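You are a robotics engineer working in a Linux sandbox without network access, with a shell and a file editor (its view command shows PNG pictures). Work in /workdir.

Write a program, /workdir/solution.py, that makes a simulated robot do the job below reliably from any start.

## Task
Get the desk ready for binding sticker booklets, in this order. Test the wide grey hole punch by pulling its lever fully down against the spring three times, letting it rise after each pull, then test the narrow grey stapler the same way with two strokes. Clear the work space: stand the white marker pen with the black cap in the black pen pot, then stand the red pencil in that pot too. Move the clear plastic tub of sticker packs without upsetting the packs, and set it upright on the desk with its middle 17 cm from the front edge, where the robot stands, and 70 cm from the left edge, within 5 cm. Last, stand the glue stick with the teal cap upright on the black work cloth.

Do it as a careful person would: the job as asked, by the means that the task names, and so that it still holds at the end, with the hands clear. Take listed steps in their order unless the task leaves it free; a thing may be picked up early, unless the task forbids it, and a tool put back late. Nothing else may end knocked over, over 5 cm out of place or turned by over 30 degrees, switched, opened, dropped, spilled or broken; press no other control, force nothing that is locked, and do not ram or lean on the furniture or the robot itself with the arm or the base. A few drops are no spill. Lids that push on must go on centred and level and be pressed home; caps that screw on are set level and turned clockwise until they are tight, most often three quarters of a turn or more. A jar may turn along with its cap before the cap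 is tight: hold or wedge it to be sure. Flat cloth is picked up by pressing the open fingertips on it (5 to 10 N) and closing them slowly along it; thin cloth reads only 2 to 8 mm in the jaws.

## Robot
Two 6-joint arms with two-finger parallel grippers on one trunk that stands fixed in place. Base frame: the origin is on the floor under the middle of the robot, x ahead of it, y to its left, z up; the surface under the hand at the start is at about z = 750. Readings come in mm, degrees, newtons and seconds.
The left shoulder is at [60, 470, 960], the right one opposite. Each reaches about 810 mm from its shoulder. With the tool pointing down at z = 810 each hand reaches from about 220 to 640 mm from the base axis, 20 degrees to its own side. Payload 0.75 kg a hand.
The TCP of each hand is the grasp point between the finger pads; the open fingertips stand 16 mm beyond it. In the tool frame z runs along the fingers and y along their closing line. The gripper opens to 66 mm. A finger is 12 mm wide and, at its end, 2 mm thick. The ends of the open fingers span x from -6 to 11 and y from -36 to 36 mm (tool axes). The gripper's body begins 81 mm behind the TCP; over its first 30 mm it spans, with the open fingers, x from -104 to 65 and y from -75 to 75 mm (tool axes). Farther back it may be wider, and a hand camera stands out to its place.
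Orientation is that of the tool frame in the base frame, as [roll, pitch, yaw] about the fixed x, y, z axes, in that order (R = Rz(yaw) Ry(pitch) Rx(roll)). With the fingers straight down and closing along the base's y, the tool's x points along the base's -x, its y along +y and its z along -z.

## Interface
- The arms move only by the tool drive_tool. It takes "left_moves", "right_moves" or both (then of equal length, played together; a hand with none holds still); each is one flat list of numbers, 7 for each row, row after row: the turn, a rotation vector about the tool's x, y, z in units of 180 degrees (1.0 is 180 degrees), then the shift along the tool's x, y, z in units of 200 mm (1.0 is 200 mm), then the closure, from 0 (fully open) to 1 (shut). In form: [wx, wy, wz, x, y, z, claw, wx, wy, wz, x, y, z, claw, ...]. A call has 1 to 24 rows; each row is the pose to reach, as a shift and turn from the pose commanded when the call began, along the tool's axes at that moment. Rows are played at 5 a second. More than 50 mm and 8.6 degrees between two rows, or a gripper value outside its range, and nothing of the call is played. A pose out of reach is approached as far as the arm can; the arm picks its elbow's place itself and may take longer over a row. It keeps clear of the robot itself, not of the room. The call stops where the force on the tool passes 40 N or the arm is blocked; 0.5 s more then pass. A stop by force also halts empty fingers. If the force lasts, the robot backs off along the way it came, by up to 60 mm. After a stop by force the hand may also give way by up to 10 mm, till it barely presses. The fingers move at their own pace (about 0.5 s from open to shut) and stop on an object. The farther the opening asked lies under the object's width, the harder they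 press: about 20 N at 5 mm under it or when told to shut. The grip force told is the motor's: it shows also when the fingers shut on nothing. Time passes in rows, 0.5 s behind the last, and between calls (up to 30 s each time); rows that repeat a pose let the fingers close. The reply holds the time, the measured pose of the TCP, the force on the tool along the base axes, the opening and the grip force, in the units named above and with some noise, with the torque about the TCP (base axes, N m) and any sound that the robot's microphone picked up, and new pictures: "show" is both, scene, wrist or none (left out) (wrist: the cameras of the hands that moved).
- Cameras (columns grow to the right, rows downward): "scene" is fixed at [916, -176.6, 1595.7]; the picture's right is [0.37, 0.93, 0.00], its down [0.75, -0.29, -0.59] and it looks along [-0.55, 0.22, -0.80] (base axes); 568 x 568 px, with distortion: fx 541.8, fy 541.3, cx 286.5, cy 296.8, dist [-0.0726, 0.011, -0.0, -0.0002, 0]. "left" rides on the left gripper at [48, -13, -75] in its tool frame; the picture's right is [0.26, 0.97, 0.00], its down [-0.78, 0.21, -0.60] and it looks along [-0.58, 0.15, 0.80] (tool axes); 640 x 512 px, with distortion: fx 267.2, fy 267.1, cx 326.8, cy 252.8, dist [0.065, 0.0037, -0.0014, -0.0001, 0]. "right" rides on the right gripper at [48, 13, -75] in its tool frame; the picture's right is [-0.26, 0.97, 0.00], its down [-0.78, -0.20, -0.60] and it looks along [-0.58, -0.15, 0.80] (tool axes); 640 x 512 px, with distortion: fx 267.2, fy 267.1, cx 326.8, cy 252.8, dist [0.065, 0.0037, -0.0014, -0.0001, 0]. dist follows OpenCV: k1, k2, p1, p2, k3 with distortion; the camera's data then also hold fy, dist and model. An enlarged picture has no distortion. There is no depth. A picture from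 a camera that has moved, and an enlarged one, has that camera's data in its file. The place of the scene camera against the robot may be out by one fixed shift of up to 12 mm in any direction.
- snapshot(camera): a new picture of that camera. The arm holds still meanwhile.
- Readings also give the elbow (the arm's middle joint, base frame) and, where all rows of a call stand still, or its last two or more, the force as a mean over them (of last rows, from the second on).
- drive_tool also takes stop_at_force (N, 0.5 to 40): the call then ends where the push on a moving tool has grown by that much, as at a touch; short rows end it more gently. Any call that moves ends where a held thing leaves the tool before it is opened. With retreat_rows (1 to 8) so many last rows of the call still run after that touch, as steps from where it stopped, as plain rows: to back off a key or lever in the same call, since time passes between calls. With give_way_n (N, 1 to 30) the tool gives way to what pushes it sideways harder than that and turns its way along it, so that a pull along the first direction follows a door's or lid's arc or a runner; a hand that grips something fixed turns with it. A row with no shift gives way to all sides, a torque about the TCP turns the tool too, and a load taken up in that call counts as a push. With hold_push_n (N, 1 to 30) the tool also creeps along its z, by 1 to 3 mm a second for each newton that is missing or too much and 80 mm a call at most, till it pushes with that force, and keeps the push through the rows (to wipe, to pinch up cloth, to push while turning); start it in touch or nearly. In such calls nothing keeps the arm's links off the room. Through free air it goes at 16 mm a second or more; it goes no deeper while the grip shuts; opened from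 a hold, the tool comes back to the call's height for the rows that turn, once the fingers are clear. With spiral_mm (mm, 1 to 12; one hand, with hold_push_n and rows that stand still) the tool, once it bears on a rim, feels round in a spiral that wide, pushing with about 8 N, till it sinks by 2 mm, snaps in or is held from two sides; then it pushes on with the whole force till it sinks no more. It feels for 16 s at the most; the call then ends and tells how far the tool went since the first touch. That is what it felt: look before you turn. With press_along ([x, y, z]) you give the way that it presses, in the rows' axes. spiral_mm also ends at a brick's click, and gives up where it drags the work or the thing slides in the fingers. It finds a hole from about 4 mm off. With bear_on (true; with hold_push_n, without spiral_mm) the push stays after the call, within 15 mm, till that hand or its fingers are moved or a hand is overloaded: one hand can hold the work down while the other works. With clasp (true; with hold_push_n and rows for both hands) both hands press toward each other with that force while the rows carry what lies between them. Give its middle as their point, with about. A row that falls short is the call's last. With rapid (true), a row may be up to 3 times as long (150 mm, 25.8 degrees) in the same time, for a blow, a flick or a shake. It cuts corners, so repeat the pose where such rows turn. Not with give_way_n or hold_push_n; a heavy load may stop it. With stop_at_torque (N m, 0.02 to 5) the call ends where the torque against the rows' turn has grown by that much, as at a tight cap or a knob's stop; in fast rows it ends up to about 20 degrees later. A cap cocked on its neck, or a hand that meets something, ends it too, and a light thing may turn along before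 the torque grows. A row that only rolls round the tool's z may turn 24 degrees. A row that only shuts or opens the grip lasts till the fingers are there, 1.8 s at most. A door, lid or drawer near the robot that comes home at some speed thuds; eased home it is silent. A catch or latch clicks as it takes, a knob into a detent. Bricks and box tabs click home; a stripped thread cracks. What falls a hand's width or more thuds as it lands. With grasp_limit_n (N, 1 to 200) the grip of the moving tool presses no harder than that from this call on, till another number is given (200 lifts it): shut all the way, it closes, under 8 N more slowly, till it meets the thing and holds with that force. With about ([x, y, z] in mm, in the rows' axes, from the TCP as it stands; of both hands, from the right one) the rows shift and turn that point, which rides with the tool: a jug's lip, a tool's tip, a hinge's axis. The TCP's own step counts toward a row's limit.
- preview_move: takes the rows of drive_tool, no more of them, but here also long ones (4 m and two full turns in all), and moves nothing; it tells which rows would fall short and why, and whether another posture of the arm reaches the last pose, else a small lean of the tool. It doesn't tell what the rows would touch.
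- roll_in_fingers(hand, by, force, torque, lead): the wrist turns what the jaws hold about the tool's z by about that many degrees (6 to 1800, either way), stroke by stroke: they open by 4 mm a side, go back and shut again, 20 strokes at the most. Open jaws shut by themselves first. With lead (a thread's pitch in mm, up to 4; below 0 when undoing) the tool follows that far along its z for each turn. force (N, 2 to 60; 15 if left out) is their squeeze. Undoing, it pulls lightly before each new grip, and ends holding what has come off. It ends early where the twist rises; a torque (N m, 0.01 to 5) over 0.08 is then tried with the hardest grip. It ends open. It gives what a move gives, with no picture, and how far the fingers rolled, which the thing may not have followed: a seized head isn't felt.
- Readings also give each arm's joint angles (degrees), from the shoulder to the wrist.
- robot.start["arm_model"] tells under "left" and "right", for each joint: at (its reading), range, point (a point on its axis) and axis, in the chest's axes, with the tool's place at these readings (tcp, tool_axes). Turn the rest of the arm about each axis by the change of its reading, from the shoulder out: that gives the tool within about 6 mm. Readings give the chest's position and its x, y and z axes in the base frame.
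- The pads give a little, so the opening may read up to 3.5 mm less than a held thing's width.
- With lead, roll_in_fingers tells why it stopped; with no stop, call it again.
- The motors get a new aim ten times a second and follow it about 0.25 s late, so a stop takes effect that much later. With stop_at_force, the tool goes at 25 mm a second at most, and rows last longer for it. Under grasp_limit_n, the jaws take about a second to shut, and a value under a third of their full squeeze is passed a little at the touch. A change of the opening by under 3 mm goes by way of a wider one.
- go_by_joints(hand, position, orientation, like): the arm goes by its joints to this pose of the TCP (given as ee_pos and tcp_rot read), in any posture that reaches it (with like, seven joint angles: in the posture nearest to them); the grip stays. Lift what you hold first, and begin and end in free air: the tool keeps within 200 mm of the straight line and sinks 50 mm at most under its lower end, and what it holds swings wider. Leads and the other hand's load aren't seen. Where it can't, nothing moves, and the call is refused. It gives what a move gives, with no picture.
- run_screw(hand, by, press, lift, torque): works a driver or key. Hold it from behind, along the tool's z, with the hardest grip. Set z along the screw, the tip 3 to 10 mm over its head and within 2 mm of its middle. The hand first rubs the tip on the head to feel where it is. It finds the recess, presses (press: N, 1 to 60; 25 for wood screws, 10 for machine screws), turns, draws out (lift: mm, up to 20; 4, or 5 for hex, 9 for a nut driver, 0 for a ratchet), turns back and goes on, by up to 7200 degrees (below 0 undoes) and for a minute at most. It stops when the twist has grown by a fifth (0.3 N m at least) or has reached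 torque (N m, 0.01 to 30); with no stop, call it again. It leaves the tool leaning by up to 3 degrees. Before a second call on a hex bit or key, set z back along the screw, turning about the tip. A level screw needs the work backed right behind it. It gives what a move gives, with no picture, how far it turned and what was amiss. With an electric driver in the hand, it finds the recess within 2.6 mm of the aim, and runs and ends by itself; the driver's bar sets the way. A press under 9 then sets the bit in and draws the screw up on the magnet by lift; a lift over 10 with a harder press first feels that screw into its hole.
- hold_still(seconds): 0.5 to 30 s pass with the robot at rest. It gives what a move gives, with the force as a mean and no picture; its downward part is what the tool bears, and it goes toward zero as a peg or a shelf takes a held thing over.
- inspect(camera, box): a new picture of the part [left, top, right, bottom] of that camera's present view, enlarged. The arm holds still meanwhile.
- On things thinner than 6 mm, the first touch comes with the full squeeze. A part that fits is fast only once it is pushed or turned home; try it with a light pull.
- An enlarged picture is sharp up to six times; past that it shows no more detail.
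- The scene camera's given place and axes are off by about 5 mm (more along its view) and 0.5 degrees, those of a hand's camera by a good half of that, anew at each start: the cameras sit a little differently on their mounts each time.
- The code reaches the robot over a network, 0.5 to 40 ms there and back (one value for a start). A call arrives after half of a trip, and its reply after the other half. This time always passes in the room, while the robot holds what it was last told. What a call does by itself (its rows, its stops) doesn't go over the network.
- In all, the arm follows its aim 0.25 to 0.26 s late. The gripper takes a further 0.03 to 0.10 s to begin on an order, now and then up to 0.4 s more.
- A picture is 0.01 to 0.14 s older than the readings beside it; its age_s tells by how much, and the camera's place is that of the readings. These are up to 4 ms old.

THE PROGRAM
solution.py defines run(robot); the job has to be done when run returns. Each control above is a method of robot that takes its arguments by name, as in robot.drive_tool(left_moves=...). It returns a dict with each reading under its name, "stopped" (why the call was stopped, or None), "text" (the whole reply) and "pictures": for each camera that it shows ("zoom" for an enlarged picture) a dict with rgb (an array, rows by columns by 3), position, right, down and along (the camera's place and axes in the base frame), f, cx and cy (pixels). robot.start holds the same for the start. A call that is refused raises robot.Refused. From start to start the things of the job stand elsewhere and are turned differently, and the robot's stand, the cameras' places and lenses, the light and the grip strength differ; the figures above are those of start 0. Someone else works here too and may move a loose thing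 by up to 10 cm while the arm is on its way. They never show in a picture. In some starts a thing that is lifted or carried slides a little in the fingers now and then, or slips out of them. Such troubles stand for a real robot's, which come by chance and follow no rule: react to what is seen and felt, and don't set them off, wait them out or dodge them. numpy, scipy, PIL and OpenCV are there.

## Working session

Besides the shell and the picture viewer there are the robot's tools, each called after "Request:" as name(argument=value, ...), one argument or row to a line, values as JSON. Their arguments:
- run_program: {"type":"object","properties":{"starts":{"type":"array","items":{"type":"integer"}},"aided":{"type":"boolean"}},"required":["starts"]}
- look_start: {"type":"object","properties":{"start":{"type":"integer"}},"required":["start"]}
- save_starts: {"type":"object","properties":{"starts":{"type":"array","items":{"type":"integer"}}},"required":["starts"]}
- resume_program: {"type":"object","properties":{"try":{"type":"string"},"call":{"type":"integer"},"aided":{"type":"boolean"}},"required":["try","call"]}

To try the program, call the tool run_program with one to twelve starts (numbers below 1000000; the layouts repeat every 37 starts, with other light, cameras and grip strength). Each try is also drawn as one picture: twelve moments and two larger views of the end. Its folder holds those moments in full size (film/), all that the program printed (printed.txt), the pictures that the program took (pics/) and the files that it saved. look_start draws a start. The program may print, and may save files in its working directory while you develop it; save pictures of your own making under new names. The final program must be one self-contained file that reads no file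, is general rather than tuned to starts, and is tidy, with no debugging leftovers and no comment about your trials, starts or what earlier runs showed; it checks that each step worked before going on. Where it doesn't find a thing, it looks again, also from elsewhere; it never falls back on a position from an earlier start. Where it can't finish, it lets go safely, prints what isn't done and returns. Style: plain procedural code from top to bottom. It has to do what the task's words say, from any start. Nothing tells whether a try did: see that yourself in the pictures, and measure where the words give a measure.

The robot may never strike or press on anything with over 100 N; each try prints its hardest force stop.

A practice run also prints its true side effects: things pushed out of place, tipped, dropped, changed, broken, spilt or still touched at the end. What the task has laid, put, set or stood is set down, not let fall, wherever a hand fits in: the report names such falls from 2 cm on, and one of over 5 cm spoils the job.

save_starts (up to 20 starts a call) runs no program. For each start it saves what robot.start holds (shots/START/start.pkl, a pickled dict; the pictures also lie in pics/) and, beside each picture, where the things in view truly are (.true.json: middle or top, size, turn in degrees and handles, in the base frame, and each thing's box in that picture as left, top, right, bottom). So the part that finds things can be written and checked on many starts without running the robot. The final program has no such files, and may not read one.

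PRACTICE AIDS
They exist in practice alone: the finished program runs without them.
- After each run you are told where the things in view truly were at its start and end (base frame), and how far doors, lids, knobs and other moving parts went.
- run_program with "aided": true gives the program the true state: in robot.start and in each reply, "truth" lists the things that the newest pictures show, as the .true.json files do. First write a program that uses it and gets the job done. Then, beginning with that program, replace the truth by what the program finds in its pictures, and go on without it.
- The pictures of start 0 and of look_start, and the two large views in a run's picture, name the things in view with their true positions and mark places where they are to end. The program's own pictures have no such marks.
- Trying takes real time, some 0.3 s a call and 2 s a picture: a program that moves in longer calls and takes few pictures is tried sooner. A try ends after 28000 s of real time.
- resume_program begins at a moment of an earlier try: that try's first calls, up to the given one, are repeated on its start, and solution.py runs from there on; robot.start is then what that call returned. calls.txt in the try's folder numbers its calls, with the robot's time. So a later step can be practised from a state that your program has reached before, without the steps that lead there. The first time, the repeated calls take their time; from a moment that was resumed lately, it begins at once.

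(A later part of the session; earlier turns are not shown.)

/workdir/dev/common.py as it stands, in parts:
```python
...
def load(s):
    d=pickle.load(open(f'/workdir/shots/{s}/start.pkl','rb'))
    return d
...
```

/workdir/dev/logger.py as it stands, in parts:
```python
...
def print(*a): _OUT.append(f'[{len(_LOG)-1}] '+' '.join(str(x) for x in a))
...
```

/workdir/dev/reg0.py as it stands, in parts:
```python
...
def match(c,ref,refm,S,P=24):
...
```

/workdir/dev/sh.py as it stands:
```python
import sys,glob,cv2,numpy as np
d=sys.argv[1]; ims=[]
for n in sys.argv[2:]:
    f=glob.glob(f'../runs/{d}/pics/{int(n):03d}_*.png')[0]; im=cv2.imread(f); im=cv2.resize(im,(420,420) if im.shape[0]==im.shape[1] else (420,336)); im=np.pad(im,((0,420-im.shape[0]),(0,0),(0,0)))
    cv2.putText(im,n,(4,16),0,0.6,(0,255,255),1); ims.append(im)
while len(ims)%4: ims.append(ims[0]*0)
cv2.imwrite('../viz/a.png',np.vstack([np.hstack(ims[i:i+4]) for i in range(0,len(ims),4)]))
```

View /workdir/viz/a.png

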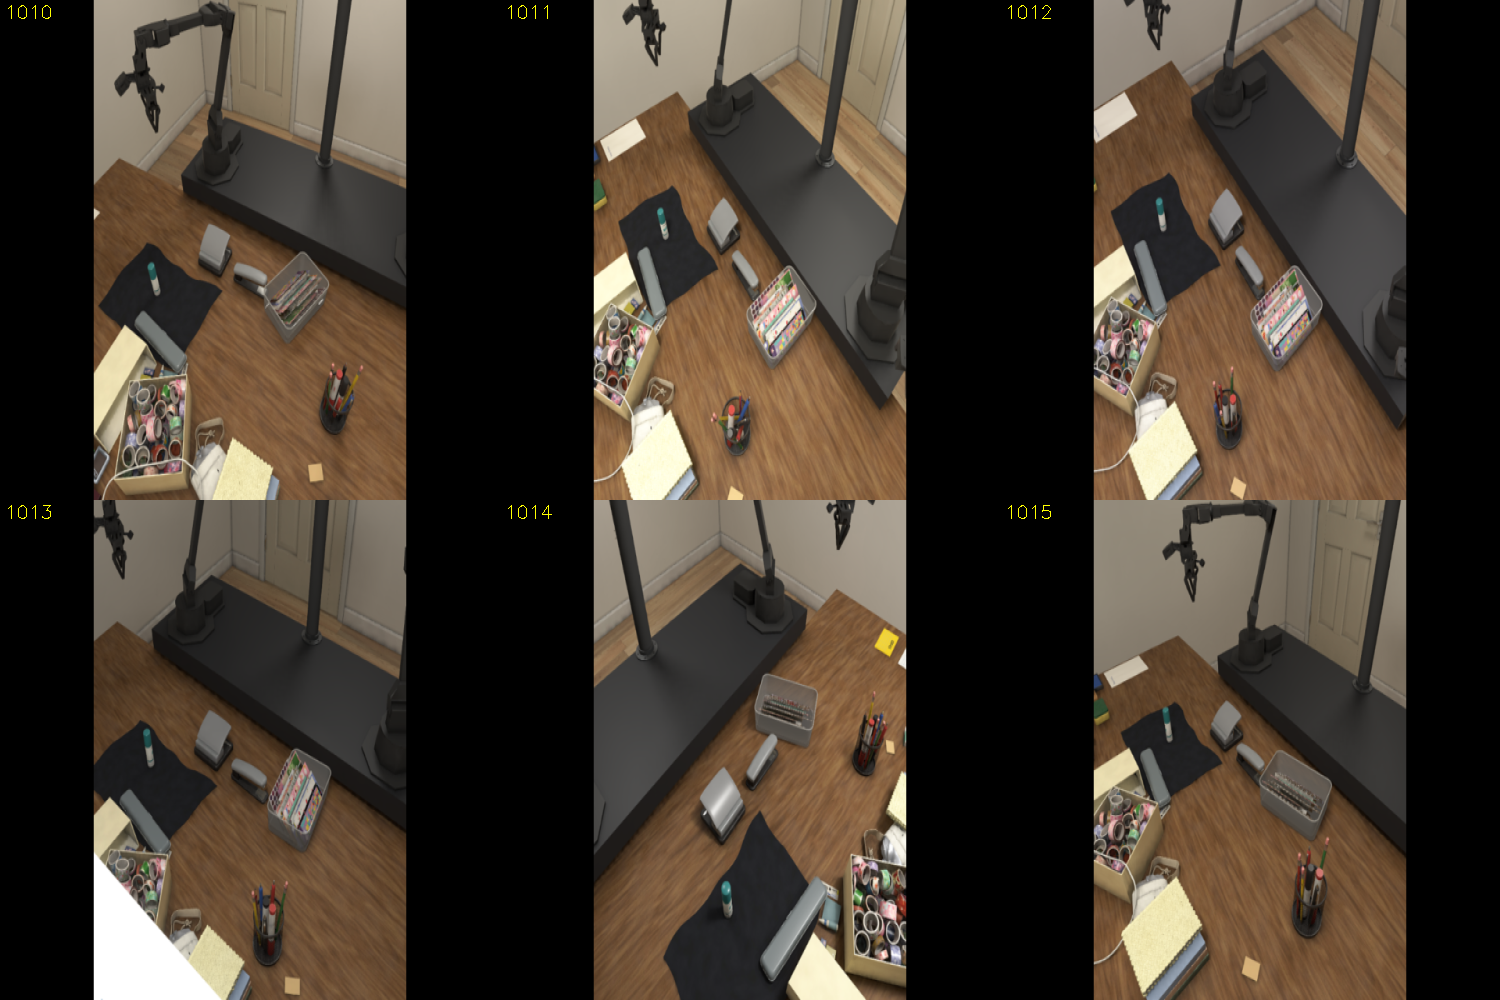

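Request:
run_program(
  starts=[1016,1017,1018,1019,1020,1021],
)

```text
start 1016: the program ran to its end; ended at 557 s after 281 calls; force stops 0; side effects: pen pot pen3 was pushed out of place; picture: runs/039_start1016/film.png
truly, at the start (base frame, mm): hole punch lever middle [330.0, -60.0, 808.0], turned to -0.0 degrees (shut 0.0, open 16.0); stapler arm middle [360.0, 119.0, 791.0], turned to -0.0 degrees (shut 0.0, open 9.0); marker pen middle [460.0, 192.0, 759.0], turned 69.0 degrees; pen pot top [618.0, 369.0, 754.0], turned -43.0 degrees; pencil middle [327.0, 397.0, 754.0], turned 110.0 degrees; sticker tub middle [639.0, 127.0, 783.0], turned -135.0 degrees; desk front strip top [275.0, 100.0, 750.0], turned -90.0 degrees; glue stick middle [380.0, -169.0, 798.0], turned 43.0 degrees; work cloth middle [567.0, -189.0, 751.0]; hole punch middle [340.0, -60.0, 769.0], turned -90.0 degrees; stapler middle [360.0, 120.0, 766.0], turned -90.0 degrees; pencil middle [588.0, 359.0, 839.0], turned 19.0 degrees; pen middle [613.0, 341.0, 825.0], turned 77.0 degrees; marker pen middle [607.0, 382.0, 821.0], turned 63.0 degrees; pen middle [625.0, 396.0, 825.0], turned -107.0 degrees; pen middle [638.0, 349.0, 825.0], turned 139.0 degrees
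truly, at the end (base frame, mm): hole punch lever middle [333.0, -60.0, 808.0], turned to -0.0 degrees (shut 0.0, open 16.0); stapler arm middle [360.0, 118.0, 791.0], turned to -0.0 degrees (shut 0.0, open 9.0); marker pen middle [629.0, 366.0, 821.0], turned -38.0 degrees; pen pot top [619.0, 371.0, 754.0], turned -43.0 degrees; pencil middle [649.0, 361.0, 840.0], turned 170.0 degrees; sticker tub middle [324.0, 303.0, 783.0], turned -150.0 degrees; desk front strip top [275.0, 100.0, 750.0], turned -90.0 degrees; glue stick middle [502.0, -233.0, 800.0], turned 44.0 degrees; work cloth middle [567.0, -189.0, 751.0]; moon sticker pack middle [334.0, 353.0, 774.0], turned -150.0 degrees; pond sticker pack middle [307.0, 352.0, 770.0], turned -150.0 degrees; lilac sticker pack middle [305.0, 351.0, 769.0], turned -150.0 degrees; night sticker pack middle [306.0, 348.0, 770.0], turned -150.0 degrees; tulip sticker pack middle [307.0, 340.0, 775.0], turned -150.0 degrees; rosebud sticker pack middle [305.0, 336.0, 776.0], turned -150.0 degrees; sprig sticker pack middle [311.0, 335.0, 775.0], turned -150.0 degrees
truly, parts that move: hole punch lever turns from 0 (shut) to 16 (open) degrees: -0 at the start, -0 to 16 on the way, -0 at the end; stapler arm turns from 0 (shut) to 9 (open) degrees: -0 at the start, -0 to 9 on the way, -0 at the end; pen case lid turns from 0 (shut) to 115 (open) degrees: -0 at the start, -0 to -0 on the way, -0 at the end; resin lamp switch slides from 0 (shut) to 12 (open) mm: 0 at the start, 0 to 0 on the way, 0 at the end; resin lamp drawer slides from 0 (shut) to 105 (open) mm: 0 at the start, 0 to 0 on the way, 0 at the end
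All done.

start 1017: the program ran to its end; ended at 539 s after 278 calls; force stops 0; side effects: none; picture: runs/039_start1017/film.png
truly, at the start (base frame, mm): hole punch lever middle [330.0, -60.0, 808.0], turned to -0.0 degrees (shut 0.0, open 16.0); stapler arm middle [360.0, 119.0, 791.0], turned to -0.0 degrees (shut 0.0, open 9.0); marker pen middle [439.0, 145.0, 759.0], turned -79.0 degrees; pencil middle [355.0, 428.0, 754.0], turned -122.0 degrees; sticker tub middle [639.0, 127.0, 783.0], turned -135.0 degrees; desk front strip top [275.0, 100.0, 750.0], turned -90.0 degrees; glue stick middle [374.0, -143.0, 798.0], turned 178.0 degrees; work cloth middle [567.0, -189.0, 751.0]; hole punch middle [340.0, -60.0, 769.0], turned -90.0 degrees; stapler middle [360.0, 120.0, 766.0], turned -90.0 degrees; pencil middle [641.0, 356.0, 839.0], turned 7.0 degrees; checked sticker pack middle [606.0, 140.0, 776.0], turned -135.0 degrees; pond sticker pack middle [610.0, 171.0, 769.0], turned -135.0 degrees; lilac sticker pack middle [610.0, 168.0, 768.0], turned -135.0 degrees; night sticker pack middle [613.0, 165.0, 770.0], turned -135.0 degrees; rosebud sticker pack middle [614.0, 153.0, 776.0], turned -135.0 degrees
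truly, at the end (base frame, mm): hole punch lever middle [332.0, -59.0, 808.0], turned to -0.0 degrees (shut 0.0, open 16.0); stapler arm middle [360.0, 118.0, 791.0], turned to -0.0 degrees (shut 0.0, open 9.0); marker pen middle [682.0, 357.0, 821.0], turned -3.0 degrees; pencil middle [703.0, 346.0, 840.0], turned 172.0 degrees; sticker tub middle [330.0, 304.0, 783.0], turned -180.0 degrees; desk front strip top [275.0, 100.0, 750.0], turned -90.0 degrees; glue stick middle [499.0, -232.0, 800.0], turned 177.0 degrees; work cloth middle [567.0, -189.0, 751.0]; pond sticker pack middle [340.0, 355.0, 769.0], turned -180.0 degrees; lilac sticker pack middle [338.0, 354.0, 768.0], turned -180.0 degrees; night sticker pack middle [338.0, 350.0, 770.0], turned -180.0 degrees; tulip sticker pack middle [335.0, 343.0, 775.0], turned -180.0 degrees; rosebud sticker pack middle [331.0, 341.0, 776.0], turned -180.0 degrees; checked sticker pack middle [315.0, 337.0, 776.0], turned -180.0 degrees; sprig sticker pack middle [335.0, 337.0, 775.0], turned -180.0 degrees; posy sticker pack middle [328.0, 333.0, 777.0], turned -180.0 degrees
truly, parts that move: hole punch lever turns from 0 (shut) to 16 (open) degrees: -0 at the start, -0 to 16 on the way, -0 at the end; stapler arm turns from 0 (shut) to 9 (open) degrees: -0 at the start, -0 to 9 on the way, -0 at the end; pen case lid turns from 0 (shut) to 115 (open) degrees: -0 at the start, -0 to -0 on the way, -0 at the end; resin lamp switch slides from 0 (shut) to 12 (open) mm: 0 at the start, 0 to 0 on the way, 0 at the end; resin lamp drawer slides from 0 (shut) to 105 (open) mm: 0 at the start, 0 to 0 on the way, 0 at the end
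All done.

start 1018: the program ran to its end; ended at 587 s after 298 calls; force stops 0; side effects: none; picture: runs/039_start1018/film.png
truly, at the start (base frame, mm): hole punch lever middle [330.0, -110.0, 808.0], turned to -0.0 degrees (shut 0.0, open 16.0); stapler arm middle [360.0, 69.0, 791.0], turned to -0.0 degrees (shut 0.0, open 9.0); marker pen middle [474.0, 205.0, 759.0], turned 82.0 degrees; pencil middle [282.0, 364.0, 754.0], turned -77.0 degrees; sticker tub middle [639.0, 77.0, 783.0], turned -135.0 degrees; desk front strip top [275.0, 50.0, 750.0], turned -90.0 degrees; glue stick middle [331.0, -231.0, 798.0], turned 33.0 degrees; work cloth middle [567.0, -239.0, 751.0]; hole punch middle [340.0, -110.0, 769.0], turned -90.0 degrees; pencil middle [599.0, 370.0, 839.0], turned -33.0 degrees; pen middle [600.0, 340.0, 825.0], turned 22.0 degrees; stapler middle [360.0, 70.0, 766.0], turned -90.0 degrees; marker pen middle [623.0, 336.0, 821.0], turned -167.0 degrees; pen middle [629.0, 380.0, 825.0], turned -92.0 degrees; pencil middle [653.0, 335.0, 839.0], turned 148.0 degrees; pen middle [651.0, 366.0, 825.0], turned -154.0 degrees
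truly, at the end (base frame, mm): hole punch lever middle [332.0, -110.0, 808.0], turned to -0.0 degrees (shut 0.0, open 16.0); stapler arm middle [360.0, 68.0, 791.0], turned to -0.0 degrees (shut 0.0, open 9.0); marker pen middle [612.0, 349.0, 822.0], turned -58.0 degrees; pen pot top [626.0, 352.0, 754.0], turned 86.0 degrees; pencil middle [636.0, 343.0, 829.0], turned 132.0 degrees; sticker tub middle [326.0, 247.0, 783.0], turned -156.0 degrees; desk front strip top [275.0, 50.0, 750.0], turned -90.0 degrees; glue stick middle [501.0, -244.0, 800.0], turned 39.0 degrees; work cloth middle [567.0, -239.0, 751.0]; index card middle [490.0, 840.0, 751.0], turned -87.0 degrees; pond sticker pack middle [314.0, 298.0, 770.0], turned -156.0 degrees; letter sheet middle [530.0, -815.0, 750.0]; lilac sticker pack middle [313.0, 296.0, 768.0], turned -156.0 degrees; moon sticker pack middle [341.0, 295.0, 774.0], turned -156.0 degrees; night sticker pack middle [314.0, 293.0, 770.0], turned -156.0 degrees; tulip sticker pack middle [314.0, 285.0, 775.0], turned -156.0 degrees
truly, parts that move: hole punch lever turns from 0 (shut) to 16 (open) degrees: -0 at the start, -0 to 16 on the way, -0 at the end; stapler arm turns from 0 (shut) to 9 (open) degrees: -0 at the start, -0 to 9 on the way, -0 at the end; pen case lid turns from 0 (shut) to 115 (open) degrees: -0 at the start, -0 to -0 on the way, -0 at the end
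All done.

start 1019: the program ran to its end; ended at 562 s after 270 calls; force stops 0; side effects: none; picture: runs/039_start1019/film.png
truly, at the start (base frame, mm): hole punch lever middle [330.0, -110.0, 808.0], turned to -0.0 degrees (shut 0.0, open 16.0); stapler arm middle [360.0, 69.0, 791.0], turned to -0.0 degrees (shut 0.0, open 9.0); marker pen middle [449.0, 141.0, 759.0], turned -80.0 degrees; pen pot top [608.0, 286.0, 754.0], turned -113.0 degrees; pencil middle [392.0, 364.0, 754.0], turned 59.0 degrees; sticker tub middle [639.0, 77.0, 783.0], turned -135.0 degrees; desk front strip top [275.0, 50.0, 750.0], turned -90.0 degrees; glue stick middle [333.0, -222.0, 798.0], turned -20.0 degrees; work cloth middle [567.0, -239.0, 751.0]; hole punch middle [340.0, -110.0, 769.0], turned -90.0 degrees; stapler middle [360.0, 70.0, 766.0], turned -90.0 degrees; pencil middle [588.0, 311.0, 839.0], turned -51.0 degrees; pen middle [580.0, 281.0, 825.0], turned 7.0 degrees; pen middle [596.0, 260.0, 825.0], turned 69.0 degrees; pencil middle [627.0, 261.0, 839.0], turned 128.0 degrees; marker pen middle [616.0, 300.0, 821.0], turned -6.0 degrees
truly, at the end (base frame, mm): hole punch lever middle [332.0, -110.0, 808.0], turned to -0.0 degrees (shut 0.0, open 16.0); stapler arm middle [360.0, 68.0, 791.0], turned to -0.0 degrees (shut 0.0, open 9.0); marker pen middle [611.0, 283.0, 821.0], turned 7.0 degrees; pen pot top [608.0, 286.0, 754.0], turned -113.0 degrees; pencil middle [582.0, 268.0, 839.0], turned 37.0 degrees; sticker tub middle [322.0, 258.0, 783.0], turned -151.0 degrees; desk front strip top [275.0, 50.0, 750.0], turned -90.0 degrees; glue stick middle [499.0, -236.0, 800.0], turned -19.0 degrees; work cloth middle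 [567.0, -239.0, 751.0]; pond sticker pack middle [306.0, 307.0, 770.0], turned -151.0 degrees; index card middle [490.0, 840.0, 751.0], turned -87.0 degrees; moon sticker pack middle [334.0, 307.0, 774.0], turned -152.0 degrees; lilac sticker pack middle [305.0, 306.0, 769.0], turned -151.0 degrees; letter sheet middle [530.0, -815.0, 750.0]; night sticker pack middle [306.0, 303.0, 770.0], turned -151.0 degrees; tulip sticker pack middle [307.0, 295.0, 775.0], turned -151.0 degrees
truly, parts that move: hole punch lever turns from 0 (shut) to 16 (open) degrees: -0 at the start, -0 to 16 on the way, -0 at the end; stapler arm turns from 0 (shut) to 9 (open) degrees: -0 at the start, -0 to 9 on the way, -0 at the end; pen case lid turns from 0 (shut) to 115 (open) degrees: -0 at the start, -0 to -0 on the way, -0 at the end
All done.

start 1020: the program ran to its end; ended at 628 s after 325 calls; force stops 0; side effects: none; picture: runs/039_start1020/film.png
truly, at the start (base frame, mm): hole punch lever middle [330.0, -110.0, 808.0], turned to -0.0 degrees (shut 0.0, open 16.0); stapler arm middle [360.0, 69.0, 791.0], turned to -0.0 degrees (shut 0.0, open 9.0); marker pen middle [444.0, 73.0, 759.0], turned -125.0 degrees; pen pot top [639.0, 322.0, 754.0], turned 49.0 degrees; pencil middle [332.0, 320.0, 754.0], turned 49.0 degrees; sticker tub middle [639.0, 77.0, 783.0], turned -135.0 degrees; desk front strip top [275.0, 50.0, 750.0], turned -90.0 degrees; glue stick middle [375.0, -226.0, 798.0], turned 5.0 degrees; work cloth middle [567.0, -239.0, 751.0]; stapler middle [360.0, 70.0, 766.0], turned -90.0 degrees; hole punch middle [340.0, -110.0, 769.0], turned -90.0 degrees; checked sticker pack middle [606.0, 90.0, 776.0], turned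 -135.0 degrees; pond sticker pack middle [610.0, 121.0, 769.0], turned -135.0 degrees; rosebud sticker pack middle [614.0, 103.0, 776.0], turned -135.0 degrees; lilac sticker pack middle [610.0, 118.0, 768.0], turned -135.0 degrees; tulip sticker pack middle [615.0, 108.0, 775.0], turned -135.0 degrees
truly, at the end (base frame, mm): hole punch lever middle [333.0, -109.0, 808.0], turned to -0.0 degrees (shut 0.0, open 16.0); stapler arm middle [360.0, 68.0, 791.0], turned to -0.0 degrees (shut 0.0, open 9.0); marker pen middle [642.0, 327.0, 821.0], turned 12.0 degrees; pen pot top [637.0, 321.0, 754.0], turned 49.0 degrees; pencil middle [605.0, 317.0, 840.0], turned 12.0 degrees; sticker tub middle [327.0, 251.0, 783.0], turned -156.0 degrees; desk front strip top [275.0, 50.0, 750.0], turned -90.0 degrees; glue stick middle [511.0, -270.0, 800.0], turned 3.0 degrees; work cloth middle [567.0, -239.0, 751.0]; pond sticker pack middle [315.0, 302.0, 772.0], turned -156.0 degrees; letter sheet middle [530.0, -815.0, 750.0]; lilac sticker pack middle [314.0, 301.0, 770.0], turned -156.0 degrees; moon sticker pack middle [341.0, 301.0, 774.0], turned -156.0 degrees; night sticker pack middle [313.0, 298.0, 771.0], turned -156.0 degrees; tulip sticker pack middle [313.0, 291.0, 774.0], turned -156.0 degrees; rosebud sticker pack middle [311.0, 287.0, 775.0], turned -156.0 degrees
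truly, parts that move: hole punch lever turns from 0 (shut) to 16 (open) degrees: -0 at the start, -0 to 16 on the way, -0 at the end; stapler arm turns from 0 (shut) to 9 (open) degrees: -0 at the start, -0 to 9 on the way, -0 at the end; pen case lid turns from 0 (shut) to 115 (open) degrees: -0 at the start, -0 to -0 on the way, -0 at the end
Trouble: the pencil has been moved.
All done.

start 1021: the program ran to its end; ended at 612 s after 321 calls; force stops 0; side effects: none; picture: runs/039_start1021/film.png
truly, at the start (base frame, mm): hole punch lever middle [330.0, -110.0, 808.0], turned to -0.0 degrees (shut 0.0, open 16.0); stapler arm middle [360.0, 69.0, 791.0], turned to -0.0 degrees (shut 0.0, open 9.0); marker pen middle [422.0, 169.0, 759.0], turned 87.0 degrees; pen pot top [585.0, 340.0, 754.0], turned -30.0 degrees; pencil middle [287.0, 230.0, 754.0], turned 17.0 degrees; sticker tub middle [639.0, 77.0, 783.0], turned -135.0 degrees; desk front strip top [275.0, 50.0, 750.0], turned -90.0 degrees; glue stick middle [388.0, -242.0, 798.0], turned 133.0 degrees; work cloth middle [567.0, -239.0, 751.0]; hole punch middle [340.0, -110.0, 769.0], turned -90.0 degrees; pencil middle [558.0, 323.0, 839.0], turned 32.0 degrees; stapler middle [360.0, 70.0, 766.0], turned -90.0 degrees; pen middle [586.0, 311.0, 825.0], turned 90.0 degrees; marker pen middle [572.0, 350.0, 821.0], turned 77.0 degrees; pen middle [586.0, 368.0, 825.0], turned -94.0 degrees; pen middle [609.0, 325.0, 825.0], turned 152.0 degrees
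truly, at the end (base frame, mm): hole punch lever middle [333.0, -110.0, 808.0], turned to -0.0 degrees (shut 0.0, open 16.0); stapler arm middle [360.0, 68.0, 791.0], turned to -0.0 degrees (shut 0.0, open 9.0); marker pen middle [586.0, 338.0, 821.0], turned -46.0 degrees; pencil middle [566.0, 371.0, 840.0], turned 122.0 degrees; sticker tub middle [316.0, 257.0, 783.0], turned -162.0 degrees; desk front strip top [275.0, 50.0, 750.0], turned -90.0 degrees; glue stick middle [505.0, -255.0, 800.0], turned 129.0 degrees; work cloth middle [567.0, -239.0, 751.0]; pond sticker pack middle [310.0, 309.0, 770.0], turned -162.0 degrees; lilac sticker pack middle [308.0, 308.0, 769.0], turned -162.0 degrees; night sticker pack middle [309.0, 304.0, 770.0], turned -162.0 degrees; moon sticker pack middle [337.0, 304.0, 774.0], turned -162.0 degrees; tulip sticker pack middle [308.0, 297.0, 775.0], turned -162.0 degrees; index card middle [490.0, 840.0, 751.0], turned -87.0 degrees; rosebud sticker pack middle [305.0, 293.0, 776.0], turned -162.0 degrees; letter sheet middle [530.0, -815.0, 750.0]
truly, parts that move: hole punch lever turns from 0 (shut) to 16 (open) degrees: -0 at the start, -0 to 16 on the way, -0 at the end; stapler arm turns from 0 (shut) to 9 (open) degrees: -0 at the start, -0 to 9 on the way, -0 at the end; pen case lid turns from 0 (shut) to 115 (open) degrees: -0 at the start, -0 to -0 on the way, -0 at the end
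All done.
```

```bash
cd /workdir/dev; for s in 1016 1018; do ls ../runs/039_start$s/pics | grep png | awk -F_ '$1>100 && $1<290' | sed 's/.png//' | tr '\n' ' '; echo; done
```

```text
111_scene 115_right 116_zoom 117_zoom 125_left 126_zoom 128_left 129_zoom 132_left 133_zoom 140_right 145_zoom 146_zoom 151_zoom 152_zoom 154_zoom 155_zoom 159_zoom 160_zoom 169_right 170_zoom 171_zoom 175_scene 178_right 179_zoom 180_zoom 187_left 188_zoom 194_left 195_zoom 202_right 207_zoom 208_zoom 214_zoom 215_zoom 217_zoom 218_zoom 221_zoom 222_zoom 232_right 233_zoom 234_zoom 237_scene 238_scene 239_zoom 243_left 244_zoom 249_left 250_zoom 258_left 259_zoom 269_left 270_zoom 287_scene 288_zoom 289_scene 
111_scene 115_right 116_zoom 117_zoom 125_left 126_zoom 131_left 132_zoom 139_right 144_zoom 145_zoom 149_zoom 150_zoom 152_zoom 153_zoom 155_zoom 156_zoom 165_right 166_zoom 167_zoom 171_scene 174_right 175_zoom 176_zoom 182_left 183_zoom 187_left 188_zoom 196_right 200_zoom 201_zoom 209_zoom 210_zoom 214_zoom 215_zoom 218_zoom 219_zoom 223_zoom 224_zoom 226_zoom 227_zoom 233_zoom 234_zoom 237_zoom 238_zoom 248_right 249_zoom 250_zoom 253_scene 254_scene 255_zoom 259_left 260_zoom 264_left 265_zoom 273_left 274_zoom 285_left 286_zoom 
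```

```bash
cd /workdir/dev; python3 sh.py 039_start1016 116 117 159 160 170 171 217 218 221 222 233 234; cp ../viz/a.png ../viz/b.png; python3 sh.py 039_start1018 116 117 166 167 214 215 218 219 237 238 249 250
```

```text
(no output)
```

View /workdir/viz/b.png

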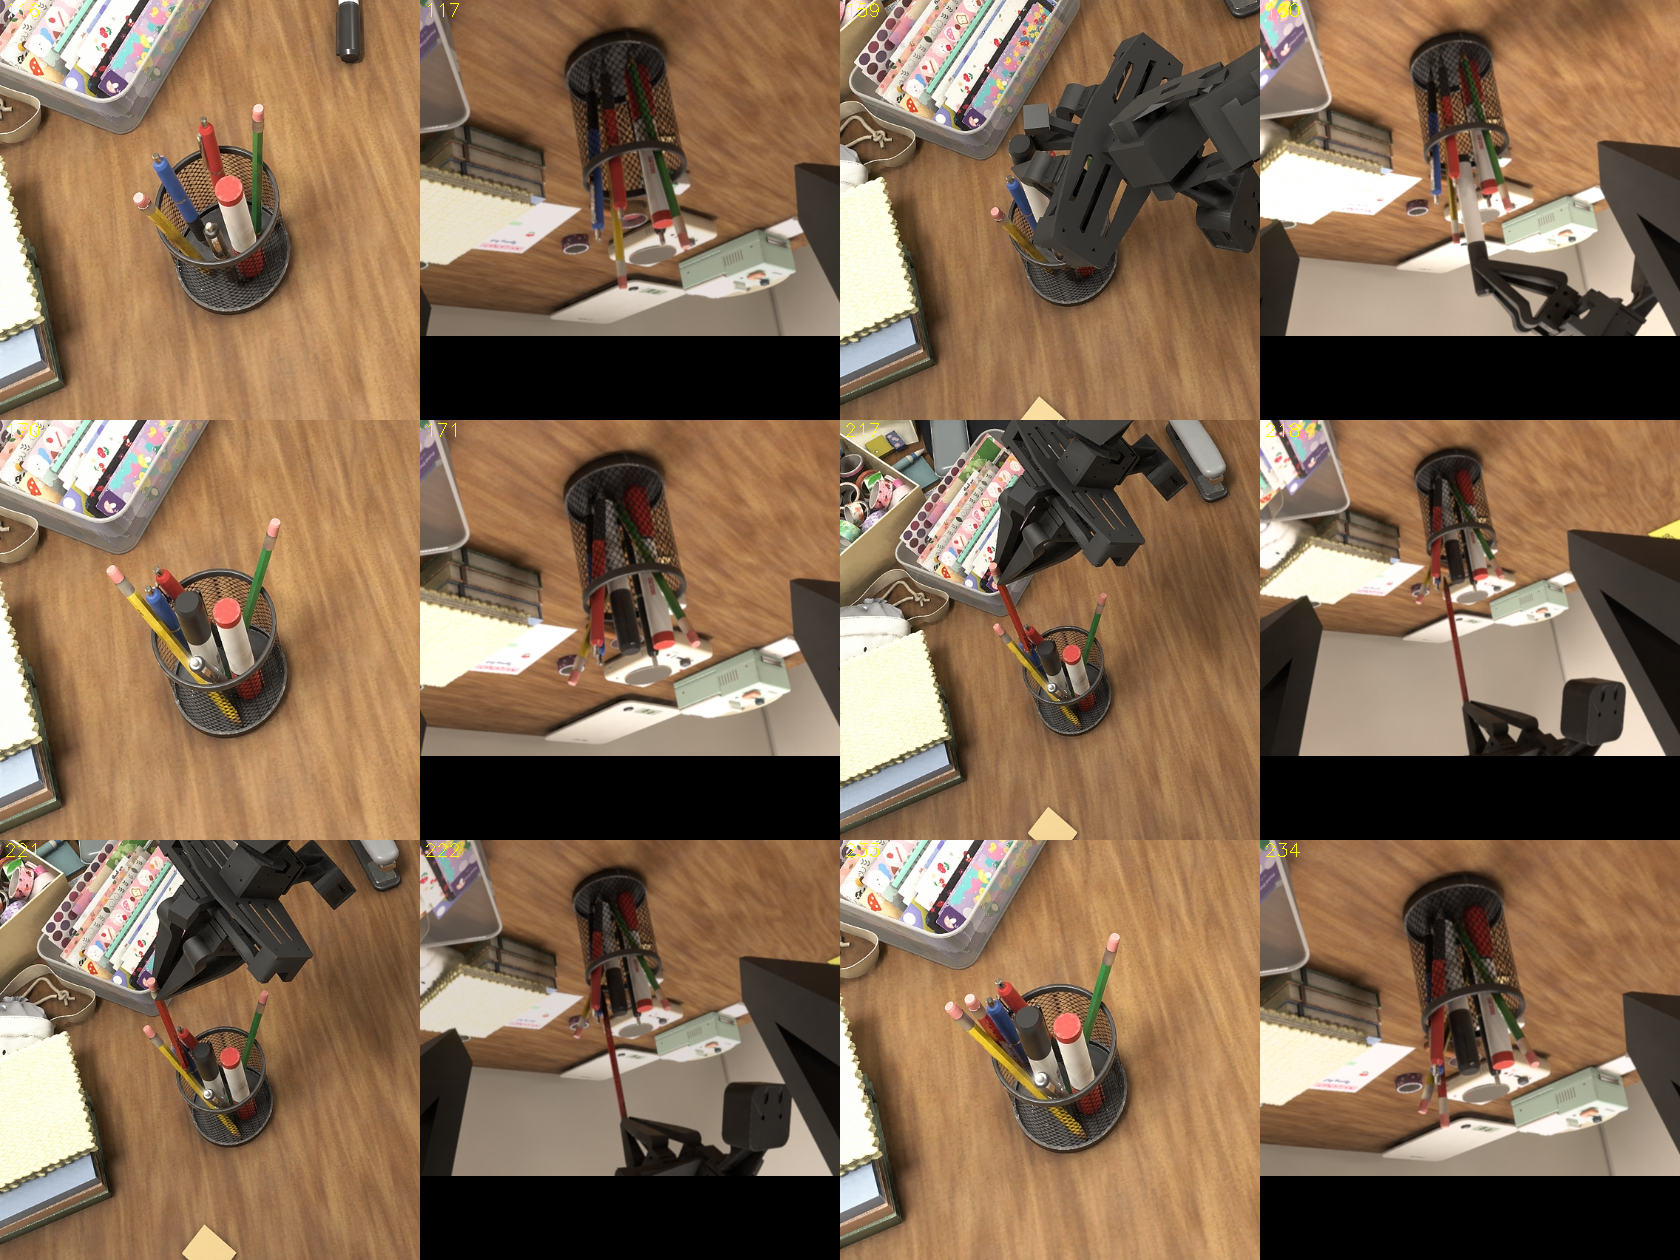

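View /workdir/viz/a.png

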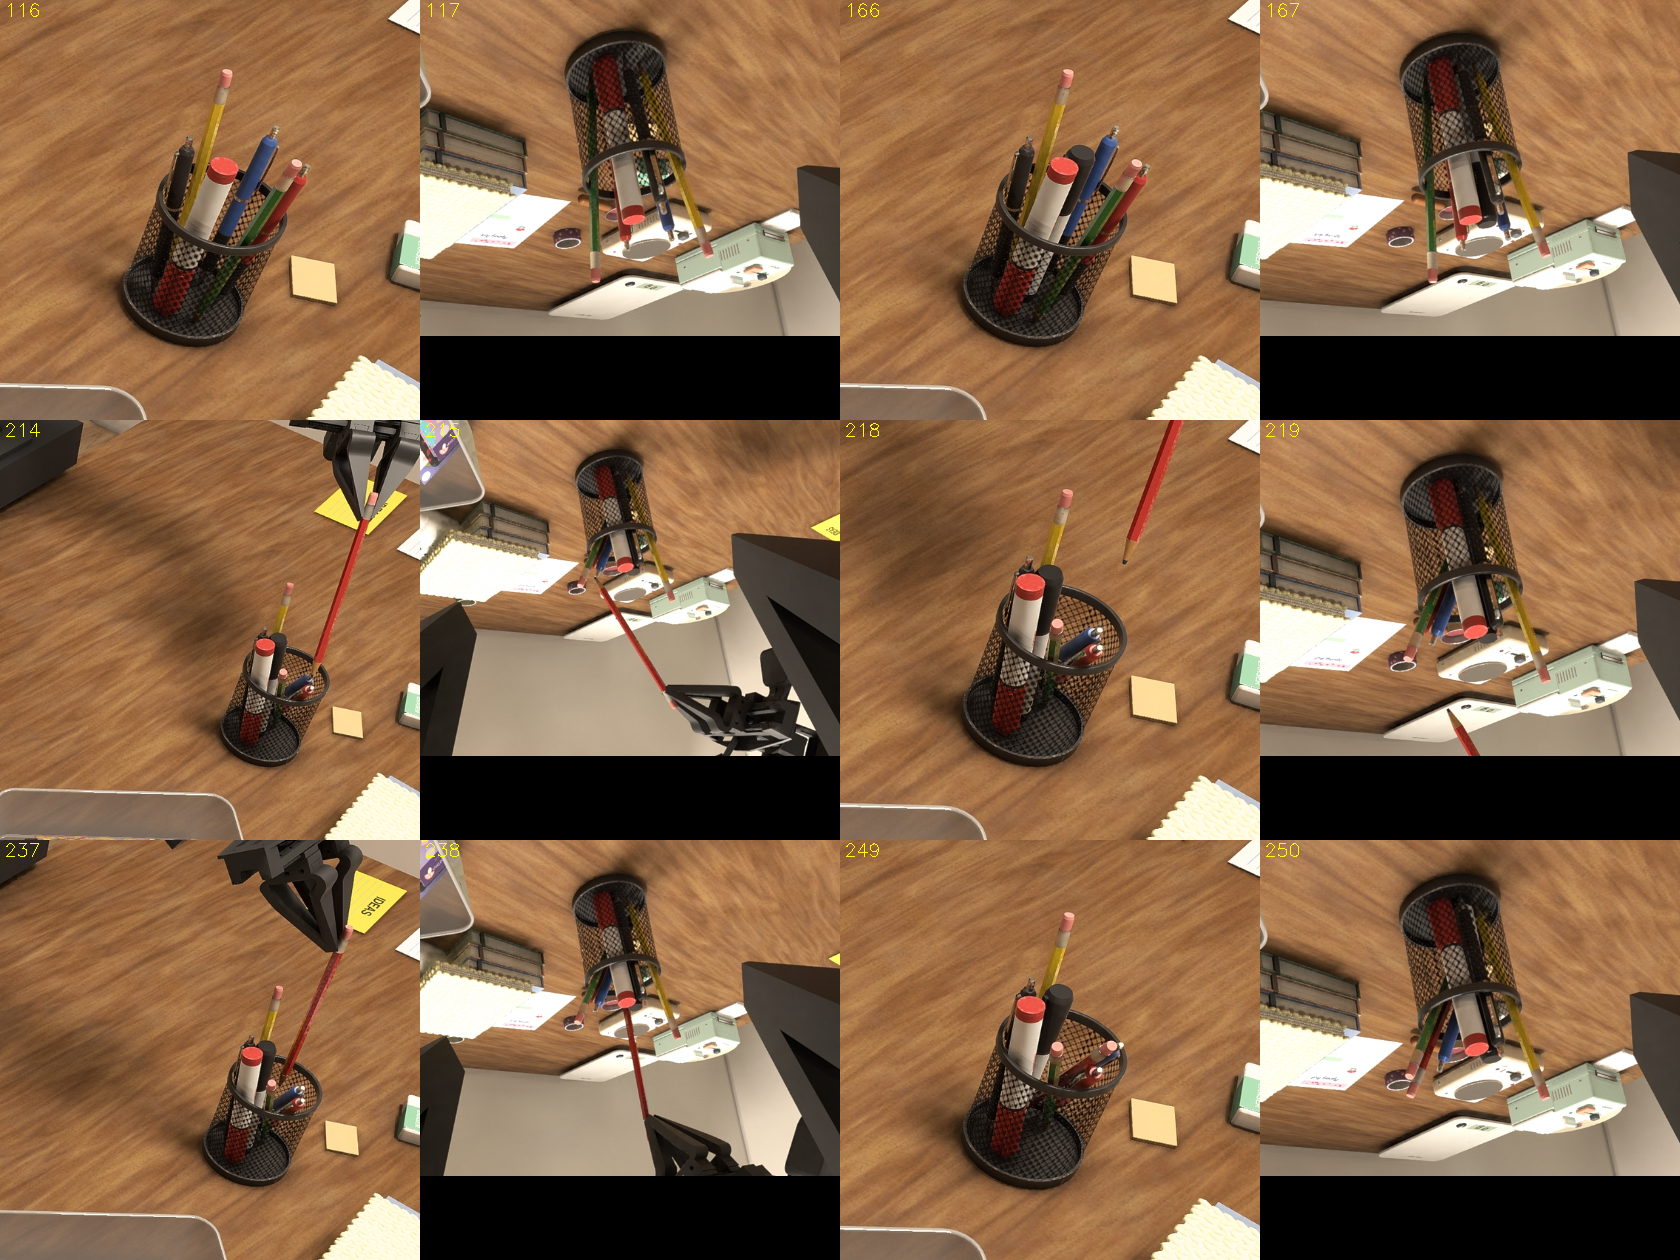

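```bash
cd /workdir/dev; cat ds.py | head -30; python3 - <<'E'
import pickle
L=pickle.load(open('/workdir/runs/037_start1031/log.pkl','rb'))
print([t for t in L[130]['truth'] if t['name'] in('pen','pen pot')][:3])
E
cat > t71.py <<'E'
import pickle,sys,glob,numpy as np,re
from scipy.optimize import linear_sum_assignment as lsa
for d in sorted(sum([glob.glob('/workdir/runs/'+a) for a in sys.argv[1:]],[])):
    try: L=pickle.load(open(d+'/log.pkl','rb')); out=open(d+'/out.txt').read().split('\n')
    except Exception: continue
    ev={}
    for l in out:
        m=re.match(r'\[(\d+)\] (entry|at|stage|bottom|take marker|take pencil|released)',l)
        if m: ev.setdefault(int(m[1]),[]).append(m[2])
    prev=None; msg=[]; rod='?'; st=0
    for e in L:
        if 'entry' in ev.get(e['n']-1,[]): st=0
        for k in ev.get(e['n']-1,[]):
            if k.startswith('take'): rod=k[5]
            if k in('at','stage','bottom'): st+=1
        T=e.get('truth')
        if not T: continue
        names=[t['name'] for t in T]
        if 'work cloth' in names: T2=T[names.index('work cloth')+1:]
        else: T2=T
        P=[(t['name'],np.array(t['centre'])) for t in T if t['name'] in('pen','pencil','marker pen') and 'goal' not in t and not t.get('task') and 800<t['centre'][2]<839.5]
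        if prev:
            mv=[]
            for n,c in P:
                ds=[np.linalg.norm(c-c2) for n2,c2 in prev if n2==n]
                if len(P)==len(prev) and ds and min(ds)>3.5: mv.append('%s%d'%(n[:4],min(ds)))
            if mv and e['call']=='drive_tool': msg.append('%d %s st%d %s:%s'%(e['n'],rod,st,[s for s in e['stack'] if s not in('play','follow','move')][-1][:7],','.join(mv)))
        prev=P
    if msg: print(d[14:],' | '.join(msg))
E
python3 t71.py '01[89]*' '02*' '03*'
```

```text
from common import *
import time,sys,os
exec(open('/workdir/dev/sol.py').read())
np.set_printoptions(precision=1,suppress=True,linewidth=200)
TRUE=TRACE=lambda *a:None
STARTS=[1,2,5,6,11,18,28,31,32,33]
class R0:
    def __init__(s,e): s.start=e
def all_views(d,errors=None):
    L=runlog(d); job=new_job(R0(L[0]))
    set_errors(job,L[0]['errors'] if errors is None else errors)
    V=[];T={}
    for e in L:
        if 'left_ee_pos' in e: job['reading']=e
        for t in e.get('truth',[]):
            k=t['name']+('' if t.get('tilt',0)<20 else ' up%d'%round(t['foot_top_z'][1]))+(' m' if t['name']=='pen pot' and 'centre' in t else '')
            T.setdefault(k,t)
        for c,p in e['pictures'].items():
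            v=make_view(job,c if c!='zoom' else e['kw']['camera'],p); v['zoom']=c=='zoom'; v['n']=e['n']; V.append(v)
    return job,V,T,L
def errs(job): return np.concatenate([job['scene_error']]+[job[h][k] for h in SIDE for k in('offsets','mount_error','base_error')])
def dataset(s,fresh=False):
    f=f'/workdir/dev/cal_{s}.npy'; d=f'006_start{s}'
    have=os.path.exists(f) and not fresh
    job,V,T,L=all_views(d,np.load(f) if have else np.zeros(36))
    V=[v for v in V if v['n']>0]
    scene=V[0]; views=[v for v in V if v['camera']!='scene']; zooms=[v for v in V if v['zoom']]
    if not have:
        t=time.time(); ok=calibrate(job,scene,views); np.save(f,errs(job)); print(s,ok,'%.0fs'%(time.time()-t),errs(job)[:6],errs(job)[6:21],errs(job)[21:])
        return dataset(s)
[{'name': 'pen pot', 'top': [458.0, 462.0, 754.0], 'size': [55.0, 55.0], 'yaw': 43.0}, {'name': 'pen', 'centre': [431.0, 471.0, 825.0], 'size': [142.0, 12.0, 10.0], 'yaw': -21.0, 'tilt': 91, 'foot_top_z': [753.0, 896.0]}, {'name': 'pen', 'centre': [479.0, 481.0, 825.0], 'size': [142.0, 12.0, 10.0], 'yaw': -135.0, 'tilt': 97, 'foot_top_z': [753.0, 896.0]}]
018_start11 154 m st6 set_fin:mark16
018_start15 220 m st6 set_fin:mark12
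018_start17 1 ? st0 travel:penc63 | 134 m st6 set_fin:mark18
018_start18 159 m st6 set_fin:mark18
018_start19 136 m st6 set_fin:mark10
018_start20 117 m st0 travel:penc63 | 137 m st6 set_fin:mark17
018_start21 160 m st6 set_fin:mark16
019_start23 1 ? st0 travel:penc63
019_start26 168 m st6 set_fin:mark18
019_start27 134 m st6 set_fin:mark18
019_start29 130 m st6 set_fin:mark17
019_start33 166 m st6 set_fin:mark14
019_start36 135 m st6 set_fin:mark17
023_start23 1 ? st0 travel:penc63 | 144 m st6 set_fin:mark15
023_start28 180 m st6 take:pen27 | 182 p st6 lift:penc63
023_start30 137 m st6 set_fin:mark17
023_start35 139 m st4 lower_i:penc4
023_start54 167 m st4 lower_i:mark3
024_start112 1 ? st0 travel:pen48 | 186 m st6 set_fin:mark15,penc3
024_start113 134 m st6 set_fin:mark15
024_start115 140 m st6 set_fin:mark17
024_start117 1 ? st0 travel:pen48
025_start113 131 m st6 set_fin:mark16
025_start116 240 p st5 lower_i:pen4,pen3
025_start120 165 m st6 set_fin:mark7
025_start125 141 m st6 set_fin:mark18
025_start133 1 ? st0 travel:penc64 | 136 m st6 set_fin:mark16
027_start148 129 m st0 travel:penc63 | 142 m st0 travel:pen49 | 160 m st6 set_fin:mark15
027_start252 149 m st6 set_fin:mark17
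027_start303 1 ? st0 travel:pen26 | 136 m st6 set_fin:mark18
032_start143 146 p st5 lower_i:penc3,pen4
035_start1004 1 ? st0 travel:pen26 | 171 m st6 set_fin:mark17
035_start1005 164 m st6 set_fin:mark16
035_start1031 139 m st5 lower_i:mark30 | 140 m st6 set_fin:mark18
037_start1004 1 ? st0 travel:pen26 | 162 m st6 set_fin:mark16
037_start1005 163 m st6 set_fin:mark16 | 244 p st3 lower_i:penc4,pen5
037_start1031 137 m st6 set_fin:mark15
```

```bash
cd /workdir; sed -n '118,150p' runs/039_start1016/calls.txt | awk '{printf "%s:%s:%s ", $1,$2,substr($4,1,4)}'; echo; echo; sed -n '160,200p' runs/039_start1018/calls.txt | awk '{printf "%s:%s:%s ", $1,$2,substr($4,1,4)}'; cat runs/039_start1016/pics/../calls.txt | sed -n 130,132p; ls runs/039_start1016/pics | grep json | head -3; cat > solution.py <<'E'
import numpy as np
def run(robot):
    for cam in ("scene", "right"):
        r = robot.snapshot(camera=cam); p = r["pictures"][cam]
        pot = [t for t in r["truth"] if t["name"] == "pen pot"][0]; c = np.array(pot.get("top", pot.get("centre")))[:2]
        d = np.r_[c, 860] - p["position"]; z = d @ p["along"]
        u, v, h = p["cx"] + p["f"] * (d @ p["right"]) / z, p["cy"] + p["f"] * (d @ p["down"]) / z, p["f"] * 130 / z
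        H, W = p["rgb"].shape[:2]; u = np.clip(u, h, W - h); v = np.clip(v, h, H - h)
        r = robot.inspect(camera=cam, box=[int(u - h), int(v - h), int(u + h), int(v + h)])
    robot.snapshot(camera="left")
    print([(t["name"], t.get("centre", t.get("top")), t.get("tilt")) for t in r["truth"] if "pen" in t["name"]])
    print({k: v for k, v in robot.start.items() if k.startswith("left_") and k[5:] in ("ee_pos", "tcp_rot", "ft_force", "gripper_width")})
E
cp solution.py dev/peek.py
```

```text
118:254.4:driv 119:258.3:driv 120:262.2:driv 121:262.2:insp 122:262.3:insp 123:266.3:driv 124:267.6:driv 125:268.9:driv 126:268.9:insp 127:269.0:insp 128:272.0:driv 129:272.0:insp 130:272.1:insp 131:275.0:driv 132:276.3:driv 133:277.7:driv 134:277.7:insp 135:277.8:insp 136:281.5:driv 137:283.8:driv 138:286.0:driv 139:287.9:driv 140:290.4:driv 141:295.4:driv 142:296.7:driv 143:296.7:snap 144:296.8:insp 145:296.9:insp 146:302.0:driv 147:305.9:driv 148:305.9:snap 149:310.4:driv 150:314.3:driv 

160:335.0:insp 161:337.4:driv 162:338.4:driv 163:339.7:driv 164:341.6:driv 165:345.6:driv 166:349.6:driv 167:349.6:snap 168:355.8:driv 169:360.9:driv 170:360.9:insp 171:361.0:insp 172:364.6:driv 173:366.0:driv 174:367.3:driv 175:368.6:driv 176:370.0:driv 177:371.3:driv 178:372.6:driv 179:372.6:insp 180:372.8:insp 181:376.2:driv 182:377.5:driv 183:378.8:driv 184:378.8:insp 185:378.9:insp 186:382.6:driv 187:382.6:insp 188:382.7:insp 189:388.6:driv 190:392.6:driv 191:396.5:driv 192:396.5:insp 193:396.6:insp 194:400.8:driv 195:400.8:insp 196:400.9:insp 197:404.2:driv 198:405.5:driv 199:406.8:driv 200:408.2:driv 130 272.1 s inspect
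131 275.0 s drive_tool
132 276.3 s drive_tool
000_left.json
000_right.json
000_scene.json
```

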